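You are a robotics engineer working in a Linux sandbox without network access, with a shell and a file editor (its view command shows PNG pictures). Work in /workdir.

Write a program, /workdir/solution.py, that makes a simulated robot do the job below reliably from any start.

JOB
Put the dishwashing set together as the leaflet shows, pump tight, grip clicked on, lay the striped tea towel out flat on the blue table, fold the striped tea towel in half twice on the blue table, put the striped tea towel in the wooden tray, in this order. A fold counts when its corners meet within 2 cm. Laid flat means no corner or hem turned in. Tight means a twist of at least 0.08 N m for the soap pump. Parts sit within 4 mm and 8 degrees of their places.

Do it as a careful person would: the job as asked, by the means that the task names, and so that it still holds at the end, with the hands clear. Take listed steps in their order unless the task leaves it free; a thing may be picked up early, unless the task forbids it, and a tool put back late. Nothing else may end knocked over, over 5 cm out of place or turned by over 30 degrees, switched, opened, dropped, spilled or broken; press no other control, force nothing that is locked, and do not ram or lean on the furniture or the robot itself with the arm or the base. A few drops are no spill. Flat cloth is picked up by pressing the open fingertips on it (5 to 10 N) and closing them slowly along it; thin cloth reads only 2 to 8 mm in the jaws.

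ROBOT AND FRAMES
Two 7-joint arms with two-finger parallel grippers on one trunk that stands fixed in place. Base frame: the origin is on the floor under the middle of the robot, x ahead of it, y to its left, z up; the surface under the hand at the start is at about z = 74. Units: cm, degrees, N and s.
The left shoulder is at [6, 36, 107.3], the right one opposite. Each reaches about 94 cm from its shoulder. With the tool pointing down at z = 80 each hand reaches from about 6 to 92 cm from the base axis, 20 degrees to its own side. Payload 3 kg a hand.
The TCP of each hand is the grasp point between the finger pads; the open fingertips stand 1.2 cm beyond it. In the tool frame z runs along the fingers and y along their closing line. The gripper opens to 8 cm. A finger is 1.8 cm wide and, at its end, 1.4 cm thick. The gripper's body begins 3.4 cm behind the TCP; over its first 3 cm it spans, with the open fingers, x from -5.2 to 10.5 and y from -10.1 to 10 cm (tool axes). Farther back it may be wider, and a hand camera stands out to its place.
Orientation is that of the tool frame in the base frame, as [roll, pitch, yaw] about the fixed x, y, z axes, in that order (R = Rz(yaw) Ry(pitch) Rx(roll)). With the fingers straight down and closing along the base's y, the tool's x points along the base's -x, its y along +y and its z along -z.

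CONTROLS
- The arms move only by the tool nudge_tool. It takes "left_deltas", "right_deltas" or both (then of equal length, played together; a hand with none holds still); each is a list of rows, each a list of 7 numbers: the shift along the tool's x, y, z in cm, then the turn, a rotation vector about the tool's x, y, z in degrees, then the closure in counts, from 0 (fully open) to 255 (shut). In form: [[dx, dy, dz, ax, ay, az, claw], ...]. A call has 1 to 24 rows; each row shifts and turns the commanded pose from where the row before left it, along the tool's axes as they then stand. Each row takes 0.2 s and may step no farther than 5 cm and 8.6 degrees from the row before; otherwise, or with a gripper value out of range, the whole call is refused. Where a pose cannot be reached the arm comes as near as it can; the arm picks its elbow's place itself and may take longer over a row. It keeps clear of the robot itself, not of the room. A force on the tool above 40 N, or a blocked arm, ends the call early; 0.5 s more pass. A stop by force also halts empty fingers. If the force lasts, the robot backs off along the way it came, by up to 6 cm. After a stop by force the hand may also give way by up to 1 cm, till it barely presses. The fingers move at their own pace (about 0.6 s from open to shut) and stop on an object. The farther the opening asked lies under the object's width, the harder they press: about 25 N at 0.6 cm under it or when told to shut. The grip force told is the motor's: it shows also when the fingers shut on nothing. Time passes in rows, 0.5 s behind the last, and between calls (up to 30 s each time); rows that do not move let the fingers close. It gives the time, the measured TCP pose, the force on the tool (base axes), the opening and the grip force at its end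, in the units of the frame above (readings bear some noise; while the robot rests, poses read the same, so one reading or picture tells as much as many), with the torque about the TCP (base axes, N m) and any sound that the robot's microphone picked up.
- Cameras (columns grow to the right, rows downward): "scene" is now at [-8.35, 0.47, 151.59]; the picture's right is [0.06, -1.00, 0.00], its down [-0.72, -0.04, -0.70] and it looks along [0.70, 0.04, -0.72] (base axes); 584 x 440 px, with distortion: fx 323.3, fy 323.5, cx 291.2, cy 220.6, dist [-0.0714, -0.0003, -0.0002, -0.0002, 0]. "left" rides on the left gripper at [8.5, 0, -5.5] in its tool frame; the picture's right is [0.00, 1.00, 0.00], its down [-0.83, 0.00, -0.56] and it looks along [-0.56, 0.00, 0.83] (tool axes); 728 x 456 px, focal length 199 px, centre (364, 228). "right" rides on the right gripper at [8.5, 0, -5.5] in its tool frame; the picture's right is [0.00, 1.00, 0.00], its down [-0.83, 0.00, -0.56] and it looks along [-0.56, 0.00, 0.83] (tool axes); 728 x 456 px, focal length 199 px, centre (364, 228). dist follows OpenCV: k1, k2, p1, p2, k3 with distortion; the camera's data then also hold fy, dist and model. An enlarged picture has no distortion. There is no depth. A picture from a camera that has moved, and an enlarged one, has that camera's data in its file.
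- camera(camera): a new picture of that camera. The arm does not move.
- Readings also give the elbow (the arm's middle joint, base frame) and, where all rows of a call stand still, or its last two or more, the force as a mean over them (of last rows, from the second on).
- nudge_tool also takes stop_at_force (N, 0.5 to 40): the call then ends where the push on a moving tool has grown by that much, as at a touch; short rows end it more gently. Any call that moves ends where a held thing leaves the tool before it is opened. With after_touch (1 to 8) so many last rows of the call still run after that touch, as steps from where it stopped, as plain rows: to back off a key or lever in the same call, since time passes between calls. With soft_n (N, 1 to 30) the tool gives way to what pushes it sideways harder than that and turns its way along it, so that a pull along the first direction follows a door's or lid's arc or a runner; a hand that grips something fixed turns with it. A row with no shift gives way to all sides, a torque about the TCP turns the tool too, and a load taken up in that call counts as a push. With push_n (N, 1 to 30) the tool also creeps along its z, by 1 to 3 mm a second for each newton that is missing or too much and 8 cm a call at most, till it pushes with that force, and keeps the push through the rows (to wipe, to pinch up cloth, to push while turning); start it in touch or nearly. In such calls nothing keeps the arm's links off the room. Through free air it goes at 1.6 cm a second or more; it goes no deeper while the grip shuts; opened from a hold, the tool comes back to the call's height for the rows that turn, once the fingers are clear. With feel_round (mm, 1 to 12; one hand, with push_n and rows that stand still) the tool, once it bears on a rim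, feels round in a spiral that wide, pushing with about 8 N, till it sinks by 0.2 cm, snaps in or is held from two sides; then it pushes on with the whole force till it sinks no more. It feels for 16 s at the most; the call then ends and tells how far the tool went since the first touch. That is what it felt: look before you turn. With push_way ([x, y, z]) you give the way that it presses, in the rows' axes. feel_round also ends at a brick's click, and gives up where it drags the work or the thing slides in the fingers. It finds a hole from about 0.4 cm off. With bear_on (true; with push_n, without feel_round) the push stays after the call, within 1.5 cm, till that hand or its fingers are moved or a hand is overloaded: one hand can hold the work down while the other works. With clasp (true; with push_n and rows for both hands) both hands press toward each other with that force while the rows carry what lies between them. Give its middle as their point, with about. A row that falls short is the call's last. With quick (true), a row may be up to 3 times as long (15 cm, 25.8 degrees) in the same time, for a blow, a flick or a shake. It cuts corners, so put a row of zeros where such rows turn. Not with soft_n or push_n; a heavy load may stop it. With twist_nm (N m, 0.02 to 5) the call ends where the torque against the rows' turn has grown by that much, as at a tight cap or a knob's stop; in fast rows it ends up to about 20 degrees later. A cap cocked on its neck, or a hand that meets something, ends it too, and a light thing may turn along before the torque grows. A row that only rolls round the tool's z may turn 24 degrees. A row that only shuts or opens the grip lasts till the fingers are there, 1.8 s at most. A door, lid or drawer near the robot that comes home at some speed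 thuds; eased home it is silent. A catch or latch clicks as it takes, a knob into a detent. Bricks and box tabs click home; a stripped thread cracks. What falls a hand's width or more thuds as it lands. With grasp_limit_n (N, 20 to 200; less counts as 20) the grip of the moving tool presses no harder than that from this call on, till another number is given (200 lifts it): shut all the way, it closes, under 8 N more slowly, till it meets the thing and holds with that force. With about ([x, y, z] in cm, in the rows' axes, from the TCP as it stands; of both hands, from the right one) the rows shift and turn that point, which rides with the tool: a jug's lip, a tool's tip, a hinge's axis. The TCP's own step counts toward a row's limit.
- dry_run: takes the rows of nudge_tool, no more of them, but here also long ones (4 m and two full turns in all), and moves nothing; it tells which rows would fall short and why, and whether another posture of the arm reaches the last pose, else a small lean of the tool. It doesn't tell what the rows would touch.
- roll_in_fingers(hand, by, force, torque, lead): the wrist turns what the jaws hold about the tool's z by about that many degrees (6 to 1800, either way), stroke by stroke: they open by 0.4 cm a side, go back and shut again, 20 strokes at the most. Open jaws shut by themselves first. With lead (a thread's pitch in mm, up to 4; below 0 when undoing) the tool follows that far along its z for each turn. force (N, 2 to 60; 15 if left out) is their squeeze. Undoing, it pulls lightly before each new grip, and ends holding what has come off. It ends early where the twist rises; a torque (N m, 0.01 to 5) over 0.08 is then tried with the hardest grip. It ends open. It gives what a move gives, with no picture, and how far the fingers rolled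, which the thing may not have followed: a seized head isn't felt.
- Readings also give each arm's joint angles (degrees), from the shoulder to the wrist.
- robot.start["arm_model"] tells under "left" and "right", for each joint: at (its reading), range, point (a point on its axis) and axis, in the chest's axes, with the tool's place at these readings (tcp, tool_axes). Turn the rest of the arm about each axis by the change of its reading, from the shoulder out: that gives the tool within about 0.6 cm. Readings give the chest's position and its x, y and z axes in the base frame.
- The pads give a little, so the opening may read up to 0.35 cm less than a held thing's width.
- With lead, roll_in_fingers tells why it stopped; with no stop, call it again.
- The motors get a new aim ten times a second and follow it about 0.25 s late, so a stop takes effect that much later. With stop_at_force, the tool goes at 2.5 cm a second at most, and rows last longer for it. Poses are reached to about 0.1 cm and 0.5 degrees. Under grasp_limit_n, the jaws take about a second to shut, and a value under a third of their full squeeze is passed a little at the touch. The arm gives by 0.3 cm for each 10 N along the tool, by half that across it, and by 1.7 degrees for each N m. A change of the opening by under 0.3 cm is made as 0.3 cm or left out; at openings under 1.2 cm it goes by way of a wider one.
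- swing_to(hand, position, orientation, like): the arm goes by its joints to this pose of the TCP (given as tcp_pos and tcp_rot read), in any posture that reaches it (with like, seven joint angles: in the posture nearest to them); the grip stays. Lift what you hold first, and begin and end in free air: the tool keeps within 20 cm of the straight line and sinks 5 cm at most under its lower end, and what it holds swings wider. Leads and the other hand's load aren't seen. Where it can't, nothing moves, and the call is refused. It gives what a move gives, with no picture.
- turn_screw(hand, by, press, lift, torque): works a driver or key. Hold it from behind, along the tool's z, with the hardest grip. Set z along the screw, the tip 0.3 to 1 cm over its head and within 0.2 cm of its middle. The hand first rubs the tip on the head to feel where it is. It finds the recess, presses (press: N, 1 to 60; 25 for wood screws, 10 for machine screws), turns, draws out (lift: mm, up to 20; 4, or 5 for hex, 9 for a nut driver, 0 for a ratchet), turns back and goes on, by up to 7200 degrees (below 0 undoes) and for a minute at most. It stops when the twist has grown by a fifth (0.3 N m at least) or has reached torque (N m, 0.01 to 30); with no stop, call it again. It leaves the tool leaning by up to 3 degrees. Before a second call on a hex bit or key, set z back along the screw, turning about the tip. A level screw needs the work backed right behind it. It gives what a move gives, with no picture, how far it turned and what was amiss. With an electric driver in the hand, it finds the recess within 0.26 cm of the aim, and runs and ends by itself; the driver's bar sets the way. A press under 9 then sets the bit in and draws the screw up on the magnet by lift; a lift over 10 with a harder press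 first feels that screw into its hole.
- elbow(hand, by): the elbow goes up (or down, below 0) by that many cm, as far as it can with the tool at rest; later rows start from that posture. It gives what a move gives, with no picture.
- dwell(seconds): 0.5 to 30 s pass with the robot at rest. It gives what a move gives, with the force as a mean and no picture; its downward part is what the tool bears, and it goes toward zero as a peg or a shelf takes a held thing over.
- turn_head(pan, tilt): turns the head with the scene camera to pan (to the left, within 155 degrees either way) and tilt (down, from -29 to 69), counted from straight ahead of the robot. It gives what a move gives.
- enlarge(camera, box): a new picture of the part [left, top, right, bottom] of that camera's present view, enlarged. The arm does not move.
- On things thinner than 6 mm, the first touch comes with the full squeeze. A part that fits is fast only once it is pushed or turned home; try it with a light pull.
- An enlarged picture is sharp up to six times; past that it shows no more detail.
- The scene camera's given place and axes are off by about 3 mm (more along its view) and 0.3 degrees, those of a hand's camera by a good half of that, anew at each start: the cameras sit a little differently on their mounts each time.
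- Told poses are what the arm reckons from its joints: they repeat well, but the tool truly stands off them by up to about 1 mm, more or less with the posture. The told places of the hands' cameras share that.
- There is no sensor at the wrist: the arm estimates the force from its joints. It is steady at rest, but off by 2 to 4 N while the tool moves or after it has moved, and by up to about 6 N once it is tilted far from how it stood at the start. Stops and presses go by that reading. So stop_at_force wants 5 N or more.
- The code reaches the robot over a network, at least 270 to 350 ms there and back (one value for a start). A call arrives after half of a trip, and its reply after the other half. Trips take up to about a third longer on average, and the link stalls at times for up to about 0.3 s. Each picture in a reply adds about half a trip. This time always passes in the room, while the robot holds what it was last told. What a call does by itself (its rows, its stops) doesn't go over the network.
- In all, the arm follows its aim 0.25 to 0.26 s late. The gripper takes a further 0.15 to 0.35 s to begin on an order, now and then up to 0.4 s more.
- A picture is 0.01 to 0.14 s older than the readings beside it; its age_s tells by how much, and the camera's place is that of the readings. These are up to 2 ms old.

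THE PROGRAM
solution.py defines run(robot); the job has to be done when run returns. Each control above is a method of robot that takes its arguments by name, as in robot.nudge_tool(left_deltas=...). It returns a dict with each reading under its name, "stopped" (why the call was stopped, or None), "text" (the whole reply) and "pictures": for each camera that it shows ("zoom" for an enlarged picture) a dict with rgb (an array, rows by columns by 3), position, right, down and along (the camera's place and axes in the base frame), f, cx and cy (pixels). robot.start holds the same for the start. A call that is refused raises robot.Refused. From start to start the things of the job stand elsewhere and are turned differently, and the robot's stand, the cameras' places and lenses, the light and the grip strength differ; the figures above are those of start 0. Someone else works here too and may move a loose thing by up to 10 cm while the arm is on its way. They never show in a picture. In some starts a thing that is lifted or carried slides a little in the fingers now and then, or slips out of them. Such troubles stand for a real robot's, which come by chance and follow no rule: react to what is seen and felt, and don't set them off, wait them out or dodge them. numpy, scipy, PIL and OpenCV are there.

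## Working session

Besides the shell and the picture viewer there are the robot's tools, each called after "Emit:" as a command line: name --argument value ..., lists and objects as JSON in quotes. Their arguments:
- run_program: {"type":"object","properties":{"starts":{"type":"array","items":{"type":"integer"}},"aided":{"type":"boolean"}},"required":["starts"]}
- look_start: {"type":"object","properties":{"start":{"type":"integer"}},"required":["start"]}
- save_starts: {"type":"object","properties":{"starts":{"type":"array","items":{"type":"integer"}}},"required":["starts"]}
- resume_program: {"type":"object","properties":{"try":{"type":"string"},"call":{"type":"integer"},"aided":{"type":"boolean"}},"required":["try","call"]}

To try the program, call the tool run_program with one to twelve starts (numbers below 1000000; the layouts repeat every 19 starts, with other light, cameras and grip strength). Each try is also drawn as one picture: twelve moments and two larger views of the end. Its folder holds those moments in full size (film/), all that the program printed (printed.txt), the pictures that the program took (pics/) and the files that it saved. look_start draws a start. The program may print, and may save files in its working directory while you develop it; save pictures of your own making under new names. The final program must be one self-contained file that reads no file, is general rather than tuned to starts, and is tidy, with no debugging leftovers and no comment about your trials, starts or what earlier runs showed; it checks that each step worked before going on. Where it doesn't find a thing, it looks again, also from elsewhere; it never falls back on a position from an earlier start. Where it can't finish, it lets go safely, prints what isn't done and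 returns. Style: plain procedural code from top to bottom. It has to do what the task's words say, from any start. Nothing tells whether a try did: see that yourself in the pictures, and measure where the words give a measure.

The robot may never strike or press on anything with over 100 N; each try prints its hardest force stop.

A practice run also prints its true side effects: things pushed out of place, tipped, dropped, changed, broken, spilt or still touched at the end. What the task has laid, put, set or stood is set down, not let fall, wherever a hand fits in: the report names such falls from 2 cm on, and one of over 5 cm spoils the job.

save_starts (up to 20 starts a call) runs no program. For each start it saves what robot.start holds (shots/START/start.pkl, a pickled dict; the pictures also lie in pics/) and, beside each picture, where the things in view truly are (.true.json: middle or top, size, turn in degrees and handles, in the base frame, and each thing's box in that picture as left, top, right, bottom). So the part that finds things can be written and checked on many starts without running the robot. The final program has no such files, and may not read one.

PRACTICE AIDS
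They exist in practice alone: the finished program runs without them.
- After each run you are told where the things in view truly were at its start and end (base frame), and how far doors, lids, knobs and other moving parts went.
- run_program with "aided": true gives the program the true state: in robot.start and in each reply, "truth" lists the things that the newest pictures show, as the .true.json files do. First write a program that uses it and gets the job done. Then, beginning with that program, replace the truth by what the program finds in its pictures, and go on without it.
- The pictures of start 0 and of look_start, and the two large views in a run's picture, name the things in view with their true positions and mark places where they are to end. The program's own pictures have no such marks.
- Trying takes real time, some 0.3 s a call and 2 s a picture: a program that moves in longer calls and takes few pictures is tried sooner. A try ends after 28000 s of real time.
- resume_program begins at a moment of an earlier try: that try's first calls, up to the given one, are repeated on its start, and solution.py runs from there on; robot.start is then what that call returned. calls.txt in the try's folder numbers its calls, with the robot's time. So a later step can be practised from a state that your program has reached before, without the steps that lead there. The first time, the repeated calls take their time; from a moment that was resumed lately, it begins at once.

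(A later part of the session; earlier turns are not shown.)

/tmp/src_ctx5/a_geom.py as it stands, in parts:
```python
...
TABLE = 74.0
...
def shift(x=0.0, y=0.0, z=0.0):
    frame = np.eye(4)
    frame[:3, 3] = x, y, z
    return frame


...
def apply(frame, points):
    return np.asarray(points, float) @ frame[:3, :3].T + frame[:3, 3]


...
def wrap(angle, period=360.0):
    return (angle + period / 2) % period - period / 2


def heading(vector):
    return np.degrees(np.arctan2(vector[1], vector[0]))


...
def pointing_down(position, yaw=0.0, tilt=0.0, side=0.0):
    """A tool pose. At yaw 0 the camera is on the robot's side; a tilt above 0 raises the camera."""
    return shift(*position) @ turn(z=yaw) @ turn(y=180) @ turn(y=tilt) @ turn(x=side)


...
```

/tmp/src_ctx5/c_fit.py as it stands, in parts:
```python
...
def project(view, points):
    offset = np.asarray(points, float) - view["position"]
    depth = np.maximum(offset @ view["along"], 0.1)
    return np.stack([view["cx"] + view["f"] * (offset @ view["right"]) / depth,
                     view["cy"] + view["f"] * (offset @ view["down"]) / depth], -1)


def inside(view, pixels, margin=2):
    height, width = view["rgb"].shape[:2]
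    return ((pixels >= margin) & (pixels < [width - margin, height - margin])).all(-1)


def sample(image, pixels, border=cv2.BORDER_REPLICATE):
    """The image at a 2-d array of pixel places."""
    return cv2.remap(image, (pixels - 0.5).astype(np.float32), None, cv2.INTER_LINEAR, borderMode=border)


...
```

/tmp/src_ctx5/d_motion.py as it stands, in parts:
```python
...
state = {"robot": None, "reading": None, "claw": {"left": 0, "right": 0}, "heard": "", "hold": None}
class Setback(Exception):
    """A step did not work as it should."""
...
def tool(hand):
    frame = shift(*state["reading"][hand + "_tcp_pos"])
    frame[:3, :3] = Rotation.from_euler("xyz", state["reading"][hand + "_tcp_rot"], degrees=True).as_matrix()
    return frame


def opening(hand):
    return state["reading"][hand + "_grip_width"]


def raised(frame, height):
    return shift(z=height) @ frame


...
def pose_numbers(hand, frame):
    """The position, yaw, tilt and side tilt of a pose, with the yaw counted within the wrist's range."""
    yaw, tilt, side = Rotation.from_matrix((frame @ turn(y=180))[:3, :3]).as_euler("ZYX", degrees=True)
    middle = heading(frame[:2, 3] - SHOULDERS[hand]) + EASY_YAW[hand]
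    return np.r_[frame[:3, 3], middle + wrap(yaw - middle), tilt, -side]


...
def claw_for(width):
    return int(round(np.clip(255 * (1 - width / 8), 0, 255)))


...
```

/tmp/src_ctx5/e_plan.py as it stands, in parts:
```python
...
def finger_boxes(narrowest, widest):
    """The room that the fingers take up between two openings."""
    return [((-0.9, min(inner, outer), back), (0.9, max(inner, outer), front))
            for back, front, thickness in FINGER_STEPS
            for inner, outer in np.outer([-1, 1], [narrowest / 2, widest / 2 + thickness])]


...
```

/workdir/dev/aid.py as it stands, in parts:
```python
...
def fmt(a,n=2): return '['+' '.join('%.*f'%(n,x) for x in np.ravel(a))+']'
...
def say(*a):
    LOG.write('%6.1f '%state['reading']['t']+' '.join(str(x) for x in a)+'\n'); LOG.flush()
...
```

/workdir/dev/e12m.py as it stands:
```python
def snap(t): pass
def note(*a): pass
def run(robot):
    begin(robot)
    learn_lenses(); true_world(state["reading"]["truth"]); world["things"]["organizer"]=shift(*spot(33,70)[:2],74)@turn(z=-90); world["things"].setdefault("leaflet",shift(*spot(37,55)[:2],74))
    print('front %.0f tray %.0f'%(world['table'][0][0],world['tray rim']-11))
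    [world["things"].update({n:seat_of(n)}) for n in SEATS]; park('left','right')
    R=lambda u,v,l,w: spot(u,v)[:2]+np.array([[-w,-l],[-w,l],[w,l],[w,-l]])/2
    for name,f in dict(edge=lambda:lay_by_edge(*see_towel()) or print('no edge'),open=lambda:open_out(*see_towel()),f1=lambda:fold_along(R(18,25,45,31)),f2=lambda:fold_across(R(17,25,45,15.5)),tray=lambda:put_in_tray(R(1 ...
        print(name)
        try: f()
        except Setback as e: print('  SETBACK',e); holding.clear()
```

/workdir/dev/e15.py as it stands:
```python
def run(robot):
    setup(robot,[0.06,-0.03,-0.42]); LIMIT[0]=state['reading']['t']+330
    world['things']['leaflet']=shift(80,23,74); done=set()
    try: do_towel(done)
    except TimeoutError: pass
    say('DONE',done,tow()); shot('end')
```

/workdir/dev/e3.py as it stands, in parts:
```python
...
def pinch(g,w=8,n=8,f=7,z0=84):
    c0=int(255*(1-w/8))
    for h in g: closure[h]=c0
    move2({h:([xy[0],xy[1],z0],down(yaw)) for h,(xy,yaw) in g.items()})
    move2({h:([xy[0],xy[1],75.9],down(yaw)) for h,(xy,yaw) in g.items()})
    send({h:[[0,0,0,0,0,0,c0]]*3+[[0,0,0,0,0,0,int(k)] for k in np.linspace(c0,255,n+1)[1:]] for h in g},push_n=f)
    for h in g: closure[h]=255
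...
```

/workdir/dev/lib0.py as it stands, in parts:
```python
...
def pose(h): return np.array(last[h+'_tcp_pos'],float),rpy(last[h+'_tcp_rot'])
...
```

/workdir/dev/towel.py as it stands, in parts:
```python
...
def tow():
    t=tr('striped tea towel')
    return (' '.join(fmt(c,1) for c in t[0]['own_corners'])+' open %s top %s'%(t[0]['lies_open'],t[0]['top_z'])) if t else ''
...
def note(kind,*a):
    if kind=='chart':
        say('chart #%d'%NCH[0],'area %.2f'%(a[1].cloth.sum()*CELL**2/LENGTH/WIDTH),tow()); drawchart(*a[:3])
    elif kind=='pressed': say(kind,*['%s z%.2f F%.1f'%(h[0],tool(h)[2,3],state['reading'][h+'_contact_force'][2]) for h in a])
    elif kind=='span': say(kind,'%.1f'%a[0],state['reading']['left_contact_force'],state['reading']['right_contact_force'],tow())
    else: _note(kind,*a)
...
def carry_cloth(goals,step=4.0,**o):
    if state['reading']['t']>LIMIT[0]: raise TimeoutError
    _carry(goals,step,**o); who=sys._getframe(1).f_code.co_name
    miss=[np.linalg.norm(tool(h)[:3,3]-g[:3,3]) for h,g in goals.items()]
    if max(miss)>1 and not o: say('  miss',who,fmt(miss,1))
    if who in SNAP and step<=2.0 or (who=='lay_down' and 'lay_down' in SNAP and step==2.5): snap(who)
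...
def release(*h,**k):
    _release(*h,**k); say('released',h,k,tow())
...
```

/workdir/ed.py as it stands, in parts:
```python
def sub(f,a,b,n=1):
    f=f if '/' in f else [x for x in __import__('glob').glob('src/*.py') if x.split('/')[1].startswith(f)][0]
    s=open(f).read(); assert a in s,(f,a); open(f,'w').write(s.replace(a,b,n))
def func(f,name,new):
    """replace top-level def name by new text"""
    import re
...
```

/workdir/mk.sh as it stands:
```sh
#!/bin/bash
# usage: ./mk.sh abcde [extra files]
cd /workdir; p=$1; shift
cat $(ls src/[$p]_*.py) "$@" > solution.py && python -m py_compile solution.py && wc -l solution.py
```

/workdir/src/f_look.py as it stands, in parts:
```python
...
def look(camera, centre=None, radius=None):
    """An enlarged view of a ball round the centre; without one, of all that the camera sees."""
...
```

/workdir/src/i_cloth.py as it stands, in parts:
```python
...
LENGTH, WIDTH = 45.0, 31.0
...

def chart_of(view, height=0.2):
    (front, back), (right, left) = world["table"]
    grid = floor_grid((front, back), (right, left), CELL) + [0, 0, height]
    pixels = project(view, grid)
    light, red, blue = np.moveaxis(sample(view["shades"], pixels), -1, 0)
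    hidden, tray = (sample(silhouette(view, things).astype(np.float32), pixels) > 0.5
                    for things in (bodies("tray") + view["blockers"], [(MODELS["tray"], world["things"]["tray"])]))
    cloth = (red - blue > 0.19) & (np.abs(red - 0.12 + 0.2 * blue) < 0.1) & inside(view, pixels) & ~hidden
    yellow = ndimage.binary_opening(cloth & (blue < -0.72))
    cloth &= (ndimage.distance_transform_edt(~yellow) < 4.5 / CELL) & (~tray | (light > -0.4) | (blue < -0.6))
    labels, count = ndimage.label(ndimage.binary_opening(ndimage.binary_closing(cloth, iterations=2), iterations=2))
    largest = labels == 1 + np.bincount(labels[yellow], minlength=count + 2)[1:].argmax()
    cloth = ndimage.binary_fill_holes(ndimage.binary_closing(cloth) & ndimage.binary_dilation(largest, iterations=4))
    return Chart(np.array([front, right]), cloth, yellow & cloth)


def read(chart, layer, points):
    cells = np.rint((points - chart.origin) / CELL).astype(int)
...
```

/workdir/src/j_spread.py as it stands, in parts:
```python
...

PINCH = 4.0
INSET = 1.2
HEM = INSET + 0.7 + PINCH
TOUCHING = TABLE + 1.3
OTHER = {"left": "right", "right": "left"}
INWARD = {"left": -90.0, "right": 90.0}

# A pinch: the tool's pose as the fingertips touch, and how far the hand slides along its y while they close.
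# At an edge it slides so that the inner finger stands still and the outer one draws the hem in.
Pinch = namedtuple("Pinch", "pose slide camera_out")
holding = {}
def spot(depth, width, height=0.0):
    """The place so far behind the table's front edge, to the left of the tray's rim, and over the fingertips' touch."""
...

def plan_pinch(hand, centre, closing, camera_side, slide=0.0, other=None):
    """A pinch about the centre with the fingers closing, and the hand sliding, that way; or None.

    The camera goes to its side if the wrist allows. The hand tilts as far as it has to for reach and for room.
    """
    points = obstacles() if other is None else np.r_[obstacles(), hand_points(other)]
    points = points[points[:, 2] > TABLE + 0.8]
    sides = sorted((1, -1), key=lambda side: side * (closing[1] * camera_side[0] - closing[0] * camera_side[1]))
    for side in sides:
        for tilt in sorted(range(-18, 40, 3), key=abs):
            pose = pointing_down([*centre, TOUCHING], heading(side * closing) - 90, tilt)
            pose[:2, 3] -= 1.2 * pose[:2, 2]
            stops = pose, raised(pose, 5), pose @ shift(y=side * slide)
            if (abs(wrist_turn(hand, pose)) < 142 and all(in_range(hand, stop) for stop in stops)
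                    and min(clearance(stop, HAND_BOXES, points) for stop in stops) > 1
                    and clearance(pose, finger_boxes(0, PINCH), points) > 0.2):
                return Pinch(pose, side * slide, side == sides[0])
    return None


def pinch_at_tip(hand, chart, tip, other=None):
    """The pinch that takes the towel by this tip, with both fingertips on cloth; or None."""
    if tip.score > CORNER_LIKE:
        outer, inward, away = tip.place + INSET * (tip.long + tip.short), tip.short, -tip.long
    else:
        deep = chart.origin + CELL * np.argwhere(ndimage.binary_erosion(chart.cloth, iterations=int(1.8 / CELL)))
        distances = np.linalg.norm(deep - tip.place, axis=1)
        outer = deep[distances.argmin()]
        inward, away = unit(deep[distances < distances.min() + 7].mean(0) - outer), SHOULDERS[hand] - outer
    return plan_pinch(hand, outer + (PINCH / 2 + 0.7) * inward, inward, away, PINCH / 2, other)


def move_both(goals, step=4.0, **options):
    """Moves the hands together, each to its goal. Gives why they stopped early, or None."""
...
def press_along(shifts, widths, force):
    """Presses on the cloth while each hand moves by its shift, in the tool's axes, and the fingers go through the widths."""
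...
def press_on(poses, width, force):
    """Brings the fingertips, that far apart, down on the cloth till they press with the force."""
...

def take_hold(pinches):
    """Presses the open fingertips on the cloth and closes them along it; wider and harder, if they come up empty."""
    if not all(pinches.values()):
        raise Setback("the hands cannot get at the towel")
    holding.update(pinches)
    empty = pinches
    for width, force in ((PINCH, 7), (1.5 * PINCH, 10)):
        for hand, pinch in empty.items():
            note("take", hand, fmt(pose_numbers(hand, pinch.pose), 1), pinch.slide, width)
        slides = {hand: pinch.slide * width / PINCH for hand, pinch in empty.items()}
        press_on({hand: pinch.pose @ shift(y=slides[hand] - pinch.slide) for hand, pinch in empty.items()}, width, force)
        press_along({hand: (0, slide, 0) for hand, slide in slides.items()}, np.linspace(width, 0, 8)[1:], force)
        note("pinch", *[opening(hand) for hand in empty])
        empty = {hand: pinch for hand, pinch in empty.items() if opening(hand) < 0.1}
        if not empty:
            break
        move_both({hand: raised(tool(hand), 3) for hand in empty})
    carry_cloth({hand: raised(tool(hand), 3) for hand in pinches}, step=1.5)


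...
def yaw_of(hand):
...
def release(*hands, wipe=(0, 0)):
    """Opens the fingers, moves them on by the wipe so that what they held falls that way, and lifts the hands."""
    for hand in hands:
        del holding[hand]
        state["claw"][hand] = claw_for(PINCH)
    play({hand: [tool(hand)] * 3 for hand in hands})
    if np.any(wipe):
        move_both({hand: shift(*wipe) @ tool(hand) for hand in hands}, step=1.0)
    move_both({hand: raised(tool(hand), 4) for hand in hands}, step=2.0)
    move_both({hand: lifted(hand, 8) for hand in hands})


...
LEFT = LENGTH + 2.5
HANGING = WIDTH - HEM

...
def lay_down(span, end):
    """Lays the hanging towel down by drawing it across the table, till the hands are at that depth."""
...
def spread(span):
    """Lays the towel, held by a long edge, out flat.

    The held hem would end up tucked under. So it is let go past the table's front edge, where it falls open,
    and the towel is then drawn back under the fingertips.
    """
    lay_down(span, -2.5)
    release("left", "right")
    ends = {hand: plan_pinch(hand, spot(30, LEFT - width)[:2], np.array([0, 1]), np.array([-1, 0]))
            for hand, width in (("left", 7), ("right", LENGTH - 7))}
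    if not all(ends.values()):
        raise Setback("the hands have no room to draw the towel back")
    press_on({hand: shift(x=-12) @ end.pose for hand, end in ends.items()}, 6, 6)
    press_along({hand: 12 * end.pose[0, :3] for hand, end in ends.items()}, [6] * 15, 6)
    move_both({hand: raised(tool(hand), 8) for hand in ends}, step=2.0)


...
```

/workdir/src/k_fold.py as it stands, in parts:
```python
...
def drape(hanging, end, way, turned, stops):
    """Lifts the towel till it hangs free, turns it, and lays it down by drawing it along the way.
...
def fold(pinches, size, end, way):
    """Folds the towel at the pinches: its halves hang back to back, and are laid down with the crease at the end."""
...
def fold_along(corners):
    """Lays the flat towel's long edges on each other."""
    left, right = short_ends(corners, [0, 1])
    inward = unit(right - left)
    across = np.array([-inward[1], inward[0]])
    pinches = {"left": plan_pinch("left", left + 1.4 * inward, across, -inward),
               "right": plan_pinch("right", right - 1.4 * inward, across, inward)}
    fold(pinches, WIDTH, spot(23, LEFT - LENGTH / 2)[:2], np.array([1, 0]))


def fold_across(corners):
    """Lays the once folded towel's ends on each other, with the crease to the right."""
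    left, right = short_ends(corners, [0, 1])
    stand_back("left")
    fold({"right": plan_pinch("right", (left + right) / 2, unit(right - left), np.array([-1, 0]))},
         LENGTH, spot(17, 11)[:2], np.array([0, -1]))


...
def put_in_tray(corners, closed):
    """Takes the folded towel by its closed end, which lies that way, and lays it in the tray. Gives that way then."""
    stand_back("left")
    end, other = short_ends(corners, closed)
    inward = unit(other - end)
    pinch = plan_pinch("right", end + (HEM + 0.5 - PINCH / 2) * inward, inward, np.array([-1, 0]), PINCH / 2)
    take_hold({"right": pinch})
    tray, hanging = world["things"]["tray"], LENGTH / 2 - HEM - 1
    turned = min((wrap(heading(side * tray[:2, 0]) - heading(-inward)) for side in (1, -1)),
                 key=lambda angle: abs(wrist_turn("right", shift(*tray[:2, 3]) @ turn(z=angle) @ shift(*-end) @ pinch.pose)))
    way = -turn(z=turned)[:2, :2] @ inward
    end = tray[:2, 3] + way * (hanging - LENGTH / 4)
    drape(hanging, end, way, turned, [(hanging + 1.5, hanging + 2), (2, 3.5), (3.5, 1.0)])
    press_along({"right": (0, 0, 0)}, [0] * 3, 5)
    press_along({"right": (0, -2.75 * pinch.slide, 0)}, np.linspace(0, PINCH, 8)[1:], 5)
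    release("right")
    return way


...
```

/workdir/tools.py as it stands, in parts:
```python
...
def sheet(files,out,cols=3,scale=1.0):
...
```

```bash
cd /workdir; cat runs/022_start18/log.txt | cut -c1-230; cat runs/022_start18/printed.txt | tail; rm -f v.png; python -c "
from tools import *; import glob
sheet(sorted(glob.glob('runs/022_start18/snap*.jpg')),'v.png',4,1)"
```

```text
 529.0 table ((39.9, 99.9), (-65.0, 55.0)) leaflet None [72.6 -29.0 74.1] [46.5 -26.7 74.1] [48.1 16.7 74.1] [71.6 16.4 74.1] open 0.89 top 75.6
 538.8 find tray 0.80 e[-0.02 0.02 0.00]
 550.1 chart #0 area 0.91 [72.6 -29.0 74.1] [46.5 -26.7 74.1] [48.1 16.7 74.1] [71.6 16.4 74.1] open 0.89 top 75.6
 550.1 take left [67.9 15.1 75.3 -85.0 -0.0 -0.0] -2.0 4.0
 550.1 take right [69.0 -27.8 75.3 90.0 -0.0 -0.0] 2.0 4.0
 565.7 pressed l z75.38 F7.5 r z75.40 F6.6
 568.0 pinch 0.03 0.11
 569.1 take left [67.9 15.1 75.3 -85.0 -0.0 -0.0] -2.0 6.0
 575.8 pressed l z75.37 F9.5
 578.1 pinch 0.31
 579.6 SETBACK the towel slipped or was held fast: None
 584.4 released ('left', 'right') {} [73.1 -28.1 74.1] [47.5 -26.9 74.1] [48.1 16.6 74.1] [69.1 16.1 74.3] open 0.85 top 76.3
 592.8 find tray 0.79 e[0.03 -0.00 0.00]
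 602.7 chart #1 area 0.89 [73.1 -28.1 74.1] [47.5 -26.9 74.1] [48.1 16.6 74.1] [69.1 16.1 74.3] open 0.85 top 76.3
 602.7 take left [49.2 15.0 75.3 -105.0 -0.0 -0.0] 2.0 4.0
 602.7 take right [49.4 -28.2 75.3 90.0 -0.0 -0.0] -2.0 4.0
 616.5 pressed l z75.46 F6.5 r z75.50 F7.0
 618.9 pinch 0.25 0.11
 620.3 SETBACK the towel slipped or was held fast: None
 625.4 released ('left', 'right') {} [73.2 -28.1 74.1] [51.1 -26.9 74.1] [51.2 15.8 74.1] [70.0 16.4 74.1] open 0.79 top 77.1
 634.5 find tray 0.80 e[0.05 0.02 -0.00]
 645.5 chart #2 area 0.83 [73.2 -28.1 74.1] [51.1 -26.9 74.1] [51.2 15.8 74.1] [70.0 16.4 74.1] open 0.79 top 77.1
 645.5 take left [66.3 15.1 75.3 -85.0 -0.0 -0.0] -2.0 4.0
 645.5 take right [69.4 -27.2 75.3 90.0 -0.0 -0.0] 2.0 4.0
 659.6 pressed l z75.44 F7.0 r z75.38 F6.3
 661.9 pinch 0.25 0.28
 671.3 span 43.6 [0.0, -3.7, 0.5] [2.0, 3.9, -0.8] [56.4 -30.4 110.0] [55.1 -28.4 87.3] [57.2 15.7 88.5] [58.4 14.0 109.2] open 0.13 top 113.6
 688.1 released ('left', 'right') {} [39.2 -28.1 63.8] [60.5 -28.3 74.1] [60.0 16.7 74.9] [38.1 16.0 64.1] open 0.7 top 75.0
 702.0 pressed l z75.36 F5.7 r z75.40 F9.0
 714.8 chart #3 area 1.04 [41.1 -28.3 74.3] [72.5 -28.3 74.1] [72.1 16.7 74.5] [41.1 16.4 74.1] open 0.99 top 74.6
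 714.8 flat [45.9 45.0 45.5 45.3 45.3 45.7 45.3 45.7 45.9 45.5 45.9 45.2] [31.8 31.8 32.0 32.0 32.0 32.2 32.0 32.2 32.4 32.0 32.0 32.4]
 714.8 take left [56.8 15.4 75.3 -89.5 -0.0 -0.0] 0.0 4.0
 714.8 take right [57.2 -27.2 75.3 90.5 -0.0 -0.0] -0.0 4.0
 729.0 pressed l z75.38 F7.2 r z75.40 F7.3
 743.4 pinch 0.25 0.17
 763.8 released ('left', 'right') {'wipe': array([3.5, 0. ])} [51.4 -28.9 74.1] [54.1 -27.2 74.1] [49.7 15.7 74.1] [48.9 15.2 74.1] open 0.5 top 76.1
 771.8 chart #4 area 0.51 [51.4 -28.9 74.1] [54.1 -27.2 74.1] [49.7 15.7 74.1] [48.9 15.2 74.1] open 0.5 top 76.1
 771.8 folded [46.4 16.5] [44.5 45.3 45.4 45.5 45.3 45.2 45.5 45.7 45.3 45.3 46.0 46.1] [15.8 14.2 15.4 15.4 15.7 15.7 15.6 15.6 15.8 15.6 15.9 16.0]
 778.1 take right [57.7 -7.0 75.3 3.2 -0.0 -0.0] -0.0 4.0
 787.3 pressed r z75.44 F6.4
 791.2 pinch 0.17
 813.2 released ('right',) {'wipe': array([ 0. , -3.5])} [43.0 -4.1 74.1] [58.0 -4.3 74.3] [64.1 3.4 74.4] [52.3 2.1 74.1] open 0.3 top 78.7
 815.9 find tray 0.79 e[0.01 0.01 0.00]
 826.0 chart #5 area 0.30 [43.0 -4.1 74.1] [58.0 -4.3 74.3] [64.1 3.4 74.4] [52.3 2.1 74.1] open 0.3 top 78.7
 826.0 folded [23.4 24.1] [18.6 18.9 19.2 20.2 21.3 23.4 22.1 19.8 16.0 14.9 12.3 9.8] [14.2 15.4 16.7 18.5 19.8 21.9 22.9 23.5 24.1 24.0 22.1 12.6]
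 826.0 folded [23.4 24.1] [18.6 18.9 19.2 20.2 21.3 23.4 22.1 19.8 16.0 14.9 12.3 9.8] [14.2 15.4 16.7 18.5 19.8 21.9 22.9 23.5 24.1 24.0 22.1 12.6]
 826.0 tip [43.5 -4.2] 0.84
 831.7 take right [47.6 -4.3 75.3 105.0 -0.0 0.0] -2.0 4.0
 841.6 pressed r z75.54 F6.5
 843.9 pinch 0.45
 866.3 chart #6 area 0.36 [54.4 -41.4 81.2] [55.5 -22.4 74.9] [54.7 -1.7 75.0] [59.1 -17.6 74.1] open 0.34 top 83.0
 866.3 tip [55.1 -1.6] 1.00
 866.3 take left [52.9 -5.0 75.3 -50.0 -0.0 -0.0] -2.0 4.0
 875.7 pressed l z75.47 F6.9
 878.0 pinch 0.2
 878.0 DONE set() [54.4 -41.4 81.2] [55.4 -22.4 74.8] [51.7 -4.1 74.1] [59.0 -17.5 74.1] open 0.33 top 83.0
```

View /workdir/v.png

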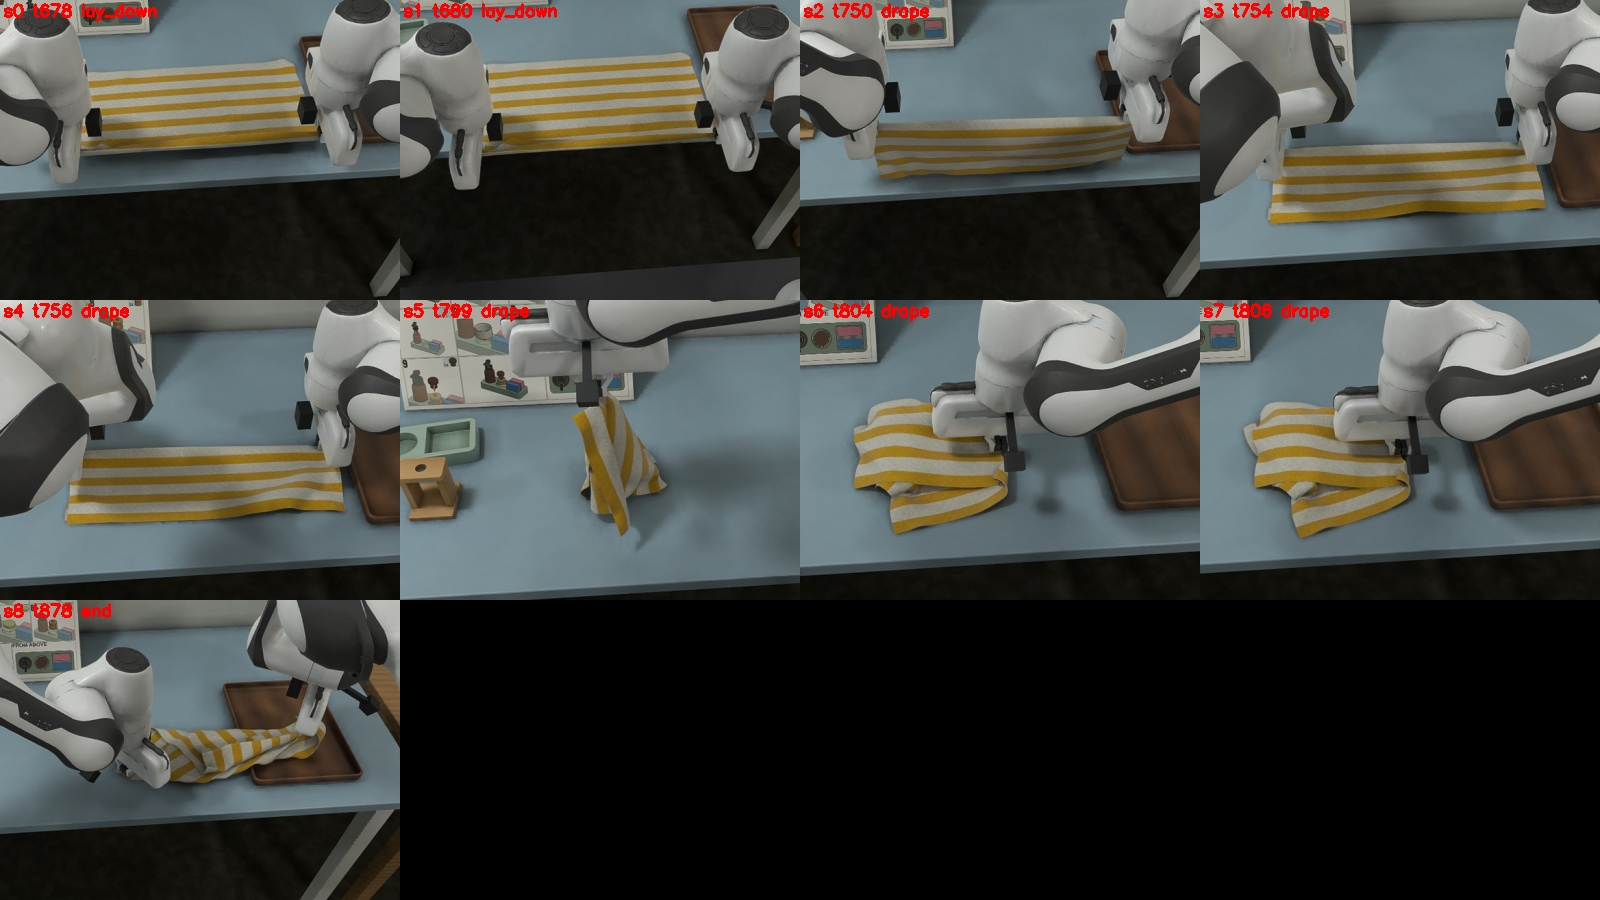

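```bash
cd /workdir
sed -n 1,45p src/c_fit.py; grep -n enlarge runs/022_start18/calls.txt | tail -22 | tr '\n' ';'
```

```text
# ---------------------------------------------------------------- fitting shapes to pictures

def project(view, points):
    offset = np.asarray(points, float) - view["position"]
    depth = np.maximum(offset @ view["along"], 0.1)
    return np.stack([view["cx"] + view["f"] * (offset @ view["right"]) / depth,
                     view["cy"] + view["f"] * (offset @ view["down"]) / depth], -1)


def inside(view, pixels, margin=2):
    height, width = view["rgb"].shape[:2]
    return ((pixels >= margin) & (pixels < [width - margin, height - margin])).all(-1)


def sample(image, pixels, border=cv2.BORDER_REPLICATE):
    """The image at a 2-d array of pixel places."""
    return cv2.remap(image, (pixels - 0.5).astype(np.float32), None, cv2.INTER_LINEAR, borderMode=border)


def shades(rgb):
    """Logarithmic brightness, red against green, and blue against both."""
    red, green, blue = np.moveaxis(np.log(cv2.GaussianBlur(rgb.astype(np.float32), (0, 0), 1.0) + 12), -1, 0)
    return np.dstack([(red + green + blue) / 3, red - green, blue - (red + green) / 2])


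def unhidden(view, points, bodies):
    """Which of the points the camera sees past the bodies, each (model, frame)."""
    steps = np.r_[0.25:3:0.15, 3:15:0.4]
    rays = points[:, None] + unit(view["position"] - points)[:, None] * steps[:, None]
    seen = inside(view, project(view, points))
    for shape, frame in bodies:
        local = apply(inverse(frame), rays)
        near = ((local > shape["points"].min(0) - 0.1) & (local < shape["points"].max(0) + 0.1)).all(-1)
        hit = np.zeros(near.shape, bool)
        hit[near] = distance(shape["solids"], local[near]) < -0.03
        seen &= ~hit.any(1)
    return seen


def outline(view, shape, frame, others=()):
    """Points on the edges that a thing shows to the camera, and the edges' directions."""
    eye = apply(inverse(frame), view["position"])
    starts = list(shape["lines"])
    ends = [np.roll(line, -1, 0) for line in shape["lines"]]
    for body in shape["solids"]:
186:186 513.5 s enlarge;192:192 529.0 s enlarge;198:198 539.2 s enlarge;201:201 550.5 s enlarge;220:220 593.1 s enlarge;223:223 603.1 s enlarge;236:236 634.8 s enlarge;239:239 645.9 s enlarge;253:253 678.5 s enlarge;255:255 681.2 s enlarge;268:268 715.2 s enlarge;279:279 751.3 s enlarge;281:281 754.8 s enlarge;283:283 756.9 s enlarge;290:290 772.1 s enlarge;301:301 799.7 s enlarge;303:303 804.4 s enlarge;305:305 806.5 s enlarge;311:311 816.2 s enlarge;314:314 826.4 s enlarge;328:328 866.7 s enlarge;334:334 878.4 s enlarge;
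```

```bash
cd /workdir && grep -n "def as_view" -A22 src/c_gfind.py; python - <<'E'
from ed import *
sub('i','''def chart_of(view, height=0.2):''','''def cloth_coloured(view, pixels):
    _, red, blue = np.moveaxis(sample(view["shades"], pixels), -1, 0)
    return (red - blue > 0.19) & (np.abs(red - 0.12 + 0.2 * blue) < 0.1) & inside(view, pixels)


def chart_of(view, height=0.2):''')
sub('i','''    light, red, blue = np.moveaxis(sample(view["shades"], pixels), -1, 0)
''','''    light, _, blue = np.moveaxis(sample(view["shades"], pixels), -1, 0)
''')
sub('i','''    cloth = (red - blue > 0.19) & (np.abs(red - 0.12 + 0.2 * blue) < 0.1) & inside(view, pixels) & ~hidden
''','''    cloth = cloth_coloured(view, pixels) & ~hidden
''')
sub('j','''PINCH = 4.0
INSET = 1.2
HEM = INSET + 0.7 + PINCH
''','''INSET = 1.2
HALF_FINGER = 0.7
CORNER_PINCH = 5.0
''')
sub('j','''# A pinch: the tool's pose as the fingertips touch, and how far the hand slides along its y while they close.
# At an edge it slides so that the inner finger stands still and the outer one draws the hem in.
Pinch = namedtuple("Pinch", "pose slide camera_out")''','''# A pinch: the tool's pose and the opening as the fingertips touch, and how far the hand slides along its y while
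# they close. At an edge it slides so that the inner finger stands still and the outer one draws the hem in.
Pinch = namedtuple("Pinch", "pose width slide camera_out")''')
sub('j','def plan_pinch(hand, centre, closing, camera_side, slide=0.0, other=None):','def plan_pinch(hand, centre, closing, camera_side, width, slide=0.0, other=None):')
sub('j','finger_boxes(0, PINCH)','finger_boxes(0, width)')
sub('j','Pinch(pose, side * slide,','Pinch(pose, width, side * slide,')
sub('j','''    return plan_pinch(hand, outer + (PINCH / 2 + 0.7) * inward, inward, away, PINCH / 2, other)''',
'''    return pinch_at_edge(hand, outer, inward, away, CORNER_PINCH, other)''')
sub('j','''def pinch_at_tip(''','''def pinch_at_edge(hand, outer, inward, camera_side, width, other=None):
    """The pinch in which the outer fingertip starts at that place and draws the cloth inward; or None."""
    return plan_pinch(hand, outer + (width / 2 + HALF_FINGER) * inward, inward, camera_side, width, width / 2, other)


def pinch_at_tip(''')
func('j','take_hold','''def off_middle(hand):
    """How far along the tool's y the middle between the towel's edges lies from the shut fingers, as their camera sees it."""
    view, steps, reaches = look(hand), np.arange(6, 26, 0.1), []
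    level = pointing_down([*apply(tool(hand), [0, 0, 1.2])[:2], TABLE + 0.3], yaw_of(hand))
    for side in (1, -1):
        pixels = project(view, apply(level, [[(x, side * step, 0) for step in steps] for x in np.arange(-6.5, 3.1, 0.5)]))
        ends = ndimage.minimum_filter1d(~cloth_coloured(view, pixels), 5, axis=1).argmax(1)
        reaches.append(np.where((ends > 0) & inside(view, pixels[np.arange(len(ends)), ends], 12), steps[ends], np.nan))
    offsets = (reaches[0] - reaches[1]) / 2
    note("middle", hand, fmt(reaches[0][::2], 1), fmt(offsets[::2], 1))
    return np.nanmedian(offsets) if np.isfinite(offsets).any() else 0.0


def take_hold(pinches, centred=False):
    """Presses the open fingertips on the cloth, closes them along it and lifts it a little.

    A pinch is undone and made anew if it has caught too little or, where it has to be centred, is off the middle.
    """
    if not all(pinches.values()):
        raise Setback("the hands cannot get at the towel")
    holding.update(pinches)
    width = pinches[next(iter(pinches))].width
    for force in (8, 10, 10, 10):
        for hand, pinch in pinches.items():
            note("take", hand, fmt(pose_numbers(hand, pinch.pose), 1), pinch.slide, width)
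        press_on({hand: pinch.pose for hand, pinch in pinches.items()}, width, force)
        press_along({hand: (0, pinch.slide, 0) for hand, pinch in pinches.items()}, np.linspace(width, 0, 9)[1:], force)
        note("pinch", *pinches)
        offsets = {hand: off_middle(hand) if centred else 0.0 for hand in pinches}
        pinches = {hand: pinch._replace(pose=pinch.pose @ shift(y=np.clip(offsets[hand], -3, 3)))
                   for hand, pinch in pinches.items() if opening(hand) < 0.15 or abs(offsets[hand]) > 0.35}
        if not pinches:
            return carry_cloth({hand: raised(tool(hand), 3) for hand in holding if tool(hand)[2, 3] < TOUCHING + 3}, step=1.5)
        press_along({hand: (0, -0.8 * pinch.slide, 0) for hand, pinch in pinches.items()}, np.linspace(0, 0.8 * width, 6)[1:], 5)
        move_both({hand: raised(tool(hand), 4) for hand in pinches})
    raise Setback("the fingers got no good hold of the towel")
''')
sub('j','''    holding.update(pinches)
    width = pinches[next(iter(pinches))].width
''','''    holding.update(pinches)
    hands, width = list(pinches), max(pinch.width for pinch in pinches.values())
''')
sub('j','''for hand in holding if tool(hand)[2, 3] < TOUCHING + 3}''','for hand in hands}')
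sub('j','''        state["claw"][hand] = claw_for(PINCH)
    play''','''        state["claw"][hand] = claw_for(3.5)
    play''')
sub('j','HANGING = WIDTH - HEM','HANGING = WIDTH - INSET - HALF_FINGER - CORNER_PINCH')
sub('j','lay_down(span, -2.5)','lay_down(span, -0.5)')
sub('j','np.array([0, 1]), np.array([-1, 0]))','np.array([0, 1]), np.array([-1, 0]), 6)')
func('k','fold','''def fold(pinches, size, end, way, drawn):
    """Folds the towel at the pinches: its halves hang back to back, and are laid down and drawn on that far, to the end."""
    take_hold(pinches, centred=True)
    hanging = (size - pinches["right"].width) / 2
    turned = wrap(heading(way) - heading(pinches["right"].pose[:2, 1]), 180)
    drape(hanging, end, way, turned, [(hanging + drawn, hanging + 1.5), (drawn - 3, 2.5), (0, 1.0)])
    release(*pinches, wipe=4.5 * way)
''')
sub('k','across, -inward),','across, -inward, 6),')
sub('k','across, inward)}','across, inward, 6)}')
sub('k','np.array([1, 0]))','np.array([1, 0]), 10)')
sub('k','''np.array([-1, 0]))},
         LENGTH, spot(17, 11)[:2], np.array([0, -1]))''','''np.array([-1, 0]), 8)},
         LENGTH, spot(17, 11)[:2], np.array([0, -1]), 9)''')
sub('k','''    pinch = plan_pinch("right", end + (HEM + 0.5 - PINCH / 2) * inward, inward, np.array([-1, 0]), PINCH / 2)
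''','''    pinch = pinch_at_edge("right", end + 1.7 * inward, inward, np.array([-1, 0]), 8)
''')
sub('k','LENGTH / 2 - HEM - 1','LENGTH / 2 - 2.5 - HALF_FINGER - pinch.width')
sub('k','''    press_along({"right": (0, -2.75 * pinch.slide, 0)}, np.linspace(0, PINCH, 8)[1:], 5)
    release("right")
''','''    press_along({"right": (0, -pinch.slide - 3.5 * np.sign(pinch.slide), 0)}, np.linspace(0, pinch.width, 11)[1:], 5)
    release("right")
''')
sub('j','claw_for(3.5)','claw_for(max(opening(hand), 3.5))')
s=open('dev/towel.py').read()
s=s.replace("    elif kind=='span':","    elif kind=='pinch': say(kind,*[opening(h) for h in a],tow())\n    elif kind=='span':")
open('dev/towel.py','w').write(s)
E
grep -n "PINCH\b" src/*.py | grep -v CORNER_PINCH; ./mk.sh a-k dev/aid.py dev/towel.py dev/e12m.py; timeout 100 python dev/mock.py 8 2>&1 | tail -20
```

```text
7:def as_view(picture, blockers=(), table_blueness=None):
8-    """A picture with its shades, counted from the table's. In a wide view the table is the bluest large patch."""
9-    view = {key: np.array(picture[key], float) for key in ("position", "right", "down", "along", "f", "cx", "cy")}
10-    tones = shades(picture["rgb"])
11-    flat = tones[::3, ::3].reshape(-1, 3)
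12-    flat = flat[(flat[:, 2] - flat[:, 1] < 0.55) & (flat[:, 0] >= min(4.0, np.median(flat[:, 0])))]
13-    blueness = flat[:, 2] - flat[:, 1]
14-    if table_blueness is None:
15-        table_blueness = np.percentile(blueness, 97) - 0.02
16-    misfit = np.abs(blueness - table_blueness)
17-    table = np.median(flat[misfit < max(0.04, np.percentile(misfit, 1))], axis=0)
18-    view.update(rgb=picture["rgb"], shades=tones - table, table_blueness=table[2] - table[1],
19-                blockers=list(blockers), likeness={})
20-    return view
21-
22-
23-def likeness(view, name):
24-    """For each pixel, from 0 to 1: how much it has the thing's colour rather than the table's."""
25-    if name not in view["likeness"]:
26-        own, table = (np.exp(-0.5 * (((view["shades"] - mean) / spread) ** 2).sum(-1))
27-                      for mean, spread in (COLOURS[name], COLOURS["table"]))
28-        view["likeness"][name] = (own / (own + table + 0.03)).astype(np.float32)
29-    return view["likeness"][name]
2133 solution.py
front 25 tray -37
edge
open
f1
f2
tray
```

```bash
cd /workdir && sed -i 's/+330/+215/' dev/e15.py && ./mk.sh a-k dev/aid.py dev/towel.py dev/x.py dev/e15.py
```

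```text
2181 solution.py
```

Emit:
resume_program --try "022_start18" --call 268 --aided true

```text
start 18: the program ran to its end; ended at 1288 s after 202 calls; force stops 0; side effects: st grid on the floor; st pad1 on the floor; st pad2 on the floor; st bottle on the floor; st pump on the floor; st soap on the floor; picture: runs/023_start18/film.png
truly, at the start (base frame, cm): stoneware organizer middle [71.6, 26.5, 75.5], turned -102.0 degrees; drain insert middle [58.0, 20.5, 76.3], turned -15.0 degrees; scouring pad middle [64.9, 45.8, 76.5], turned -130.0 degrees; scouring pad middle [47.2, 13.4, 76.5], turned -122.0 degrees; amber soap bottle middle [70.8, -2.8, 79.1], turned 87.0 degrees; brush cup middle [47.3, -3.6, 75.4], turned 3.0 degrees; dish soap cake middle [54.3, 8.9, 74.6], turned -20.0 degrees; pot brush head middle [47.1, 21.9, 76.3], turned -96.0 degrees; soap pump middle [51.2, 6.6, 76.2], turned 33.0 degrees; pot brush grip middle [61.5, -1.3, 75.8], turned 40.0 degrees; striped tea towel middle [68.0, -15.7, 76.7], its own corners [[69.4, -14.0, 74.3], [78.9, -8.5, 76.7], [66.7, -10.9, 79.8], [62.1, -27.8, 74.1]], 16% lying open; blue table top [69.9, -5.0, 74.0], turned -90.0 degrees; tray top [60.0, -42.0, 74.5], turned -90.0 degrees; pump stand middle [57.5, 34.0, 78.2], turned -90.0 degrees; wooden tray middle [60.0, -42.0, 75.1], turned -90.0 degrees
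truly, at the end (base frame, cm): stoneware organizer middle [68.9, 40.0, 75.5], turned -82.0 degrees; drain insert middle [37.2, 67.5, 2.8], turned 31.0 degrees; scouring pad middle [42.8, 79.5, 1.7], turned 155.0 degrees; scouring pad middle [41.8, 75.5, 2.9], turned 154.0 degrees; amber soap bottle middle [55.7, 70.5, 2.9], turned 90.0 degrees; brush cup middle [-231.0, -580.0, -5998.7], turned -24.0 degrees; dish soap cake middle [30.0, 69.8, 2.1], turned -24.0 degrees; pot brush head middle [38.6, 71.0, 2.8], turned 133.0 degrees; soap pump middle [37.5, 75.3, 2.8], turned -93.0 degrees; pot brush grip middle [36.0, 79.4, 2.3], turned -146.0 degrees; striped tea towel middle [57.4, -42.3, 75.6], its own corners [[45.1, -39.7, 77.5], [50.8, -49.8, 74.6], [48.0, -52.1, 74.6], [48.9, -51.0, 74.8]], 25% lying open; blue table top [69.9, -5.0, 74.0], turned -90.0 degrees; tray top [60.0, -42.0, 74.5], turned -90.0 degrees
```

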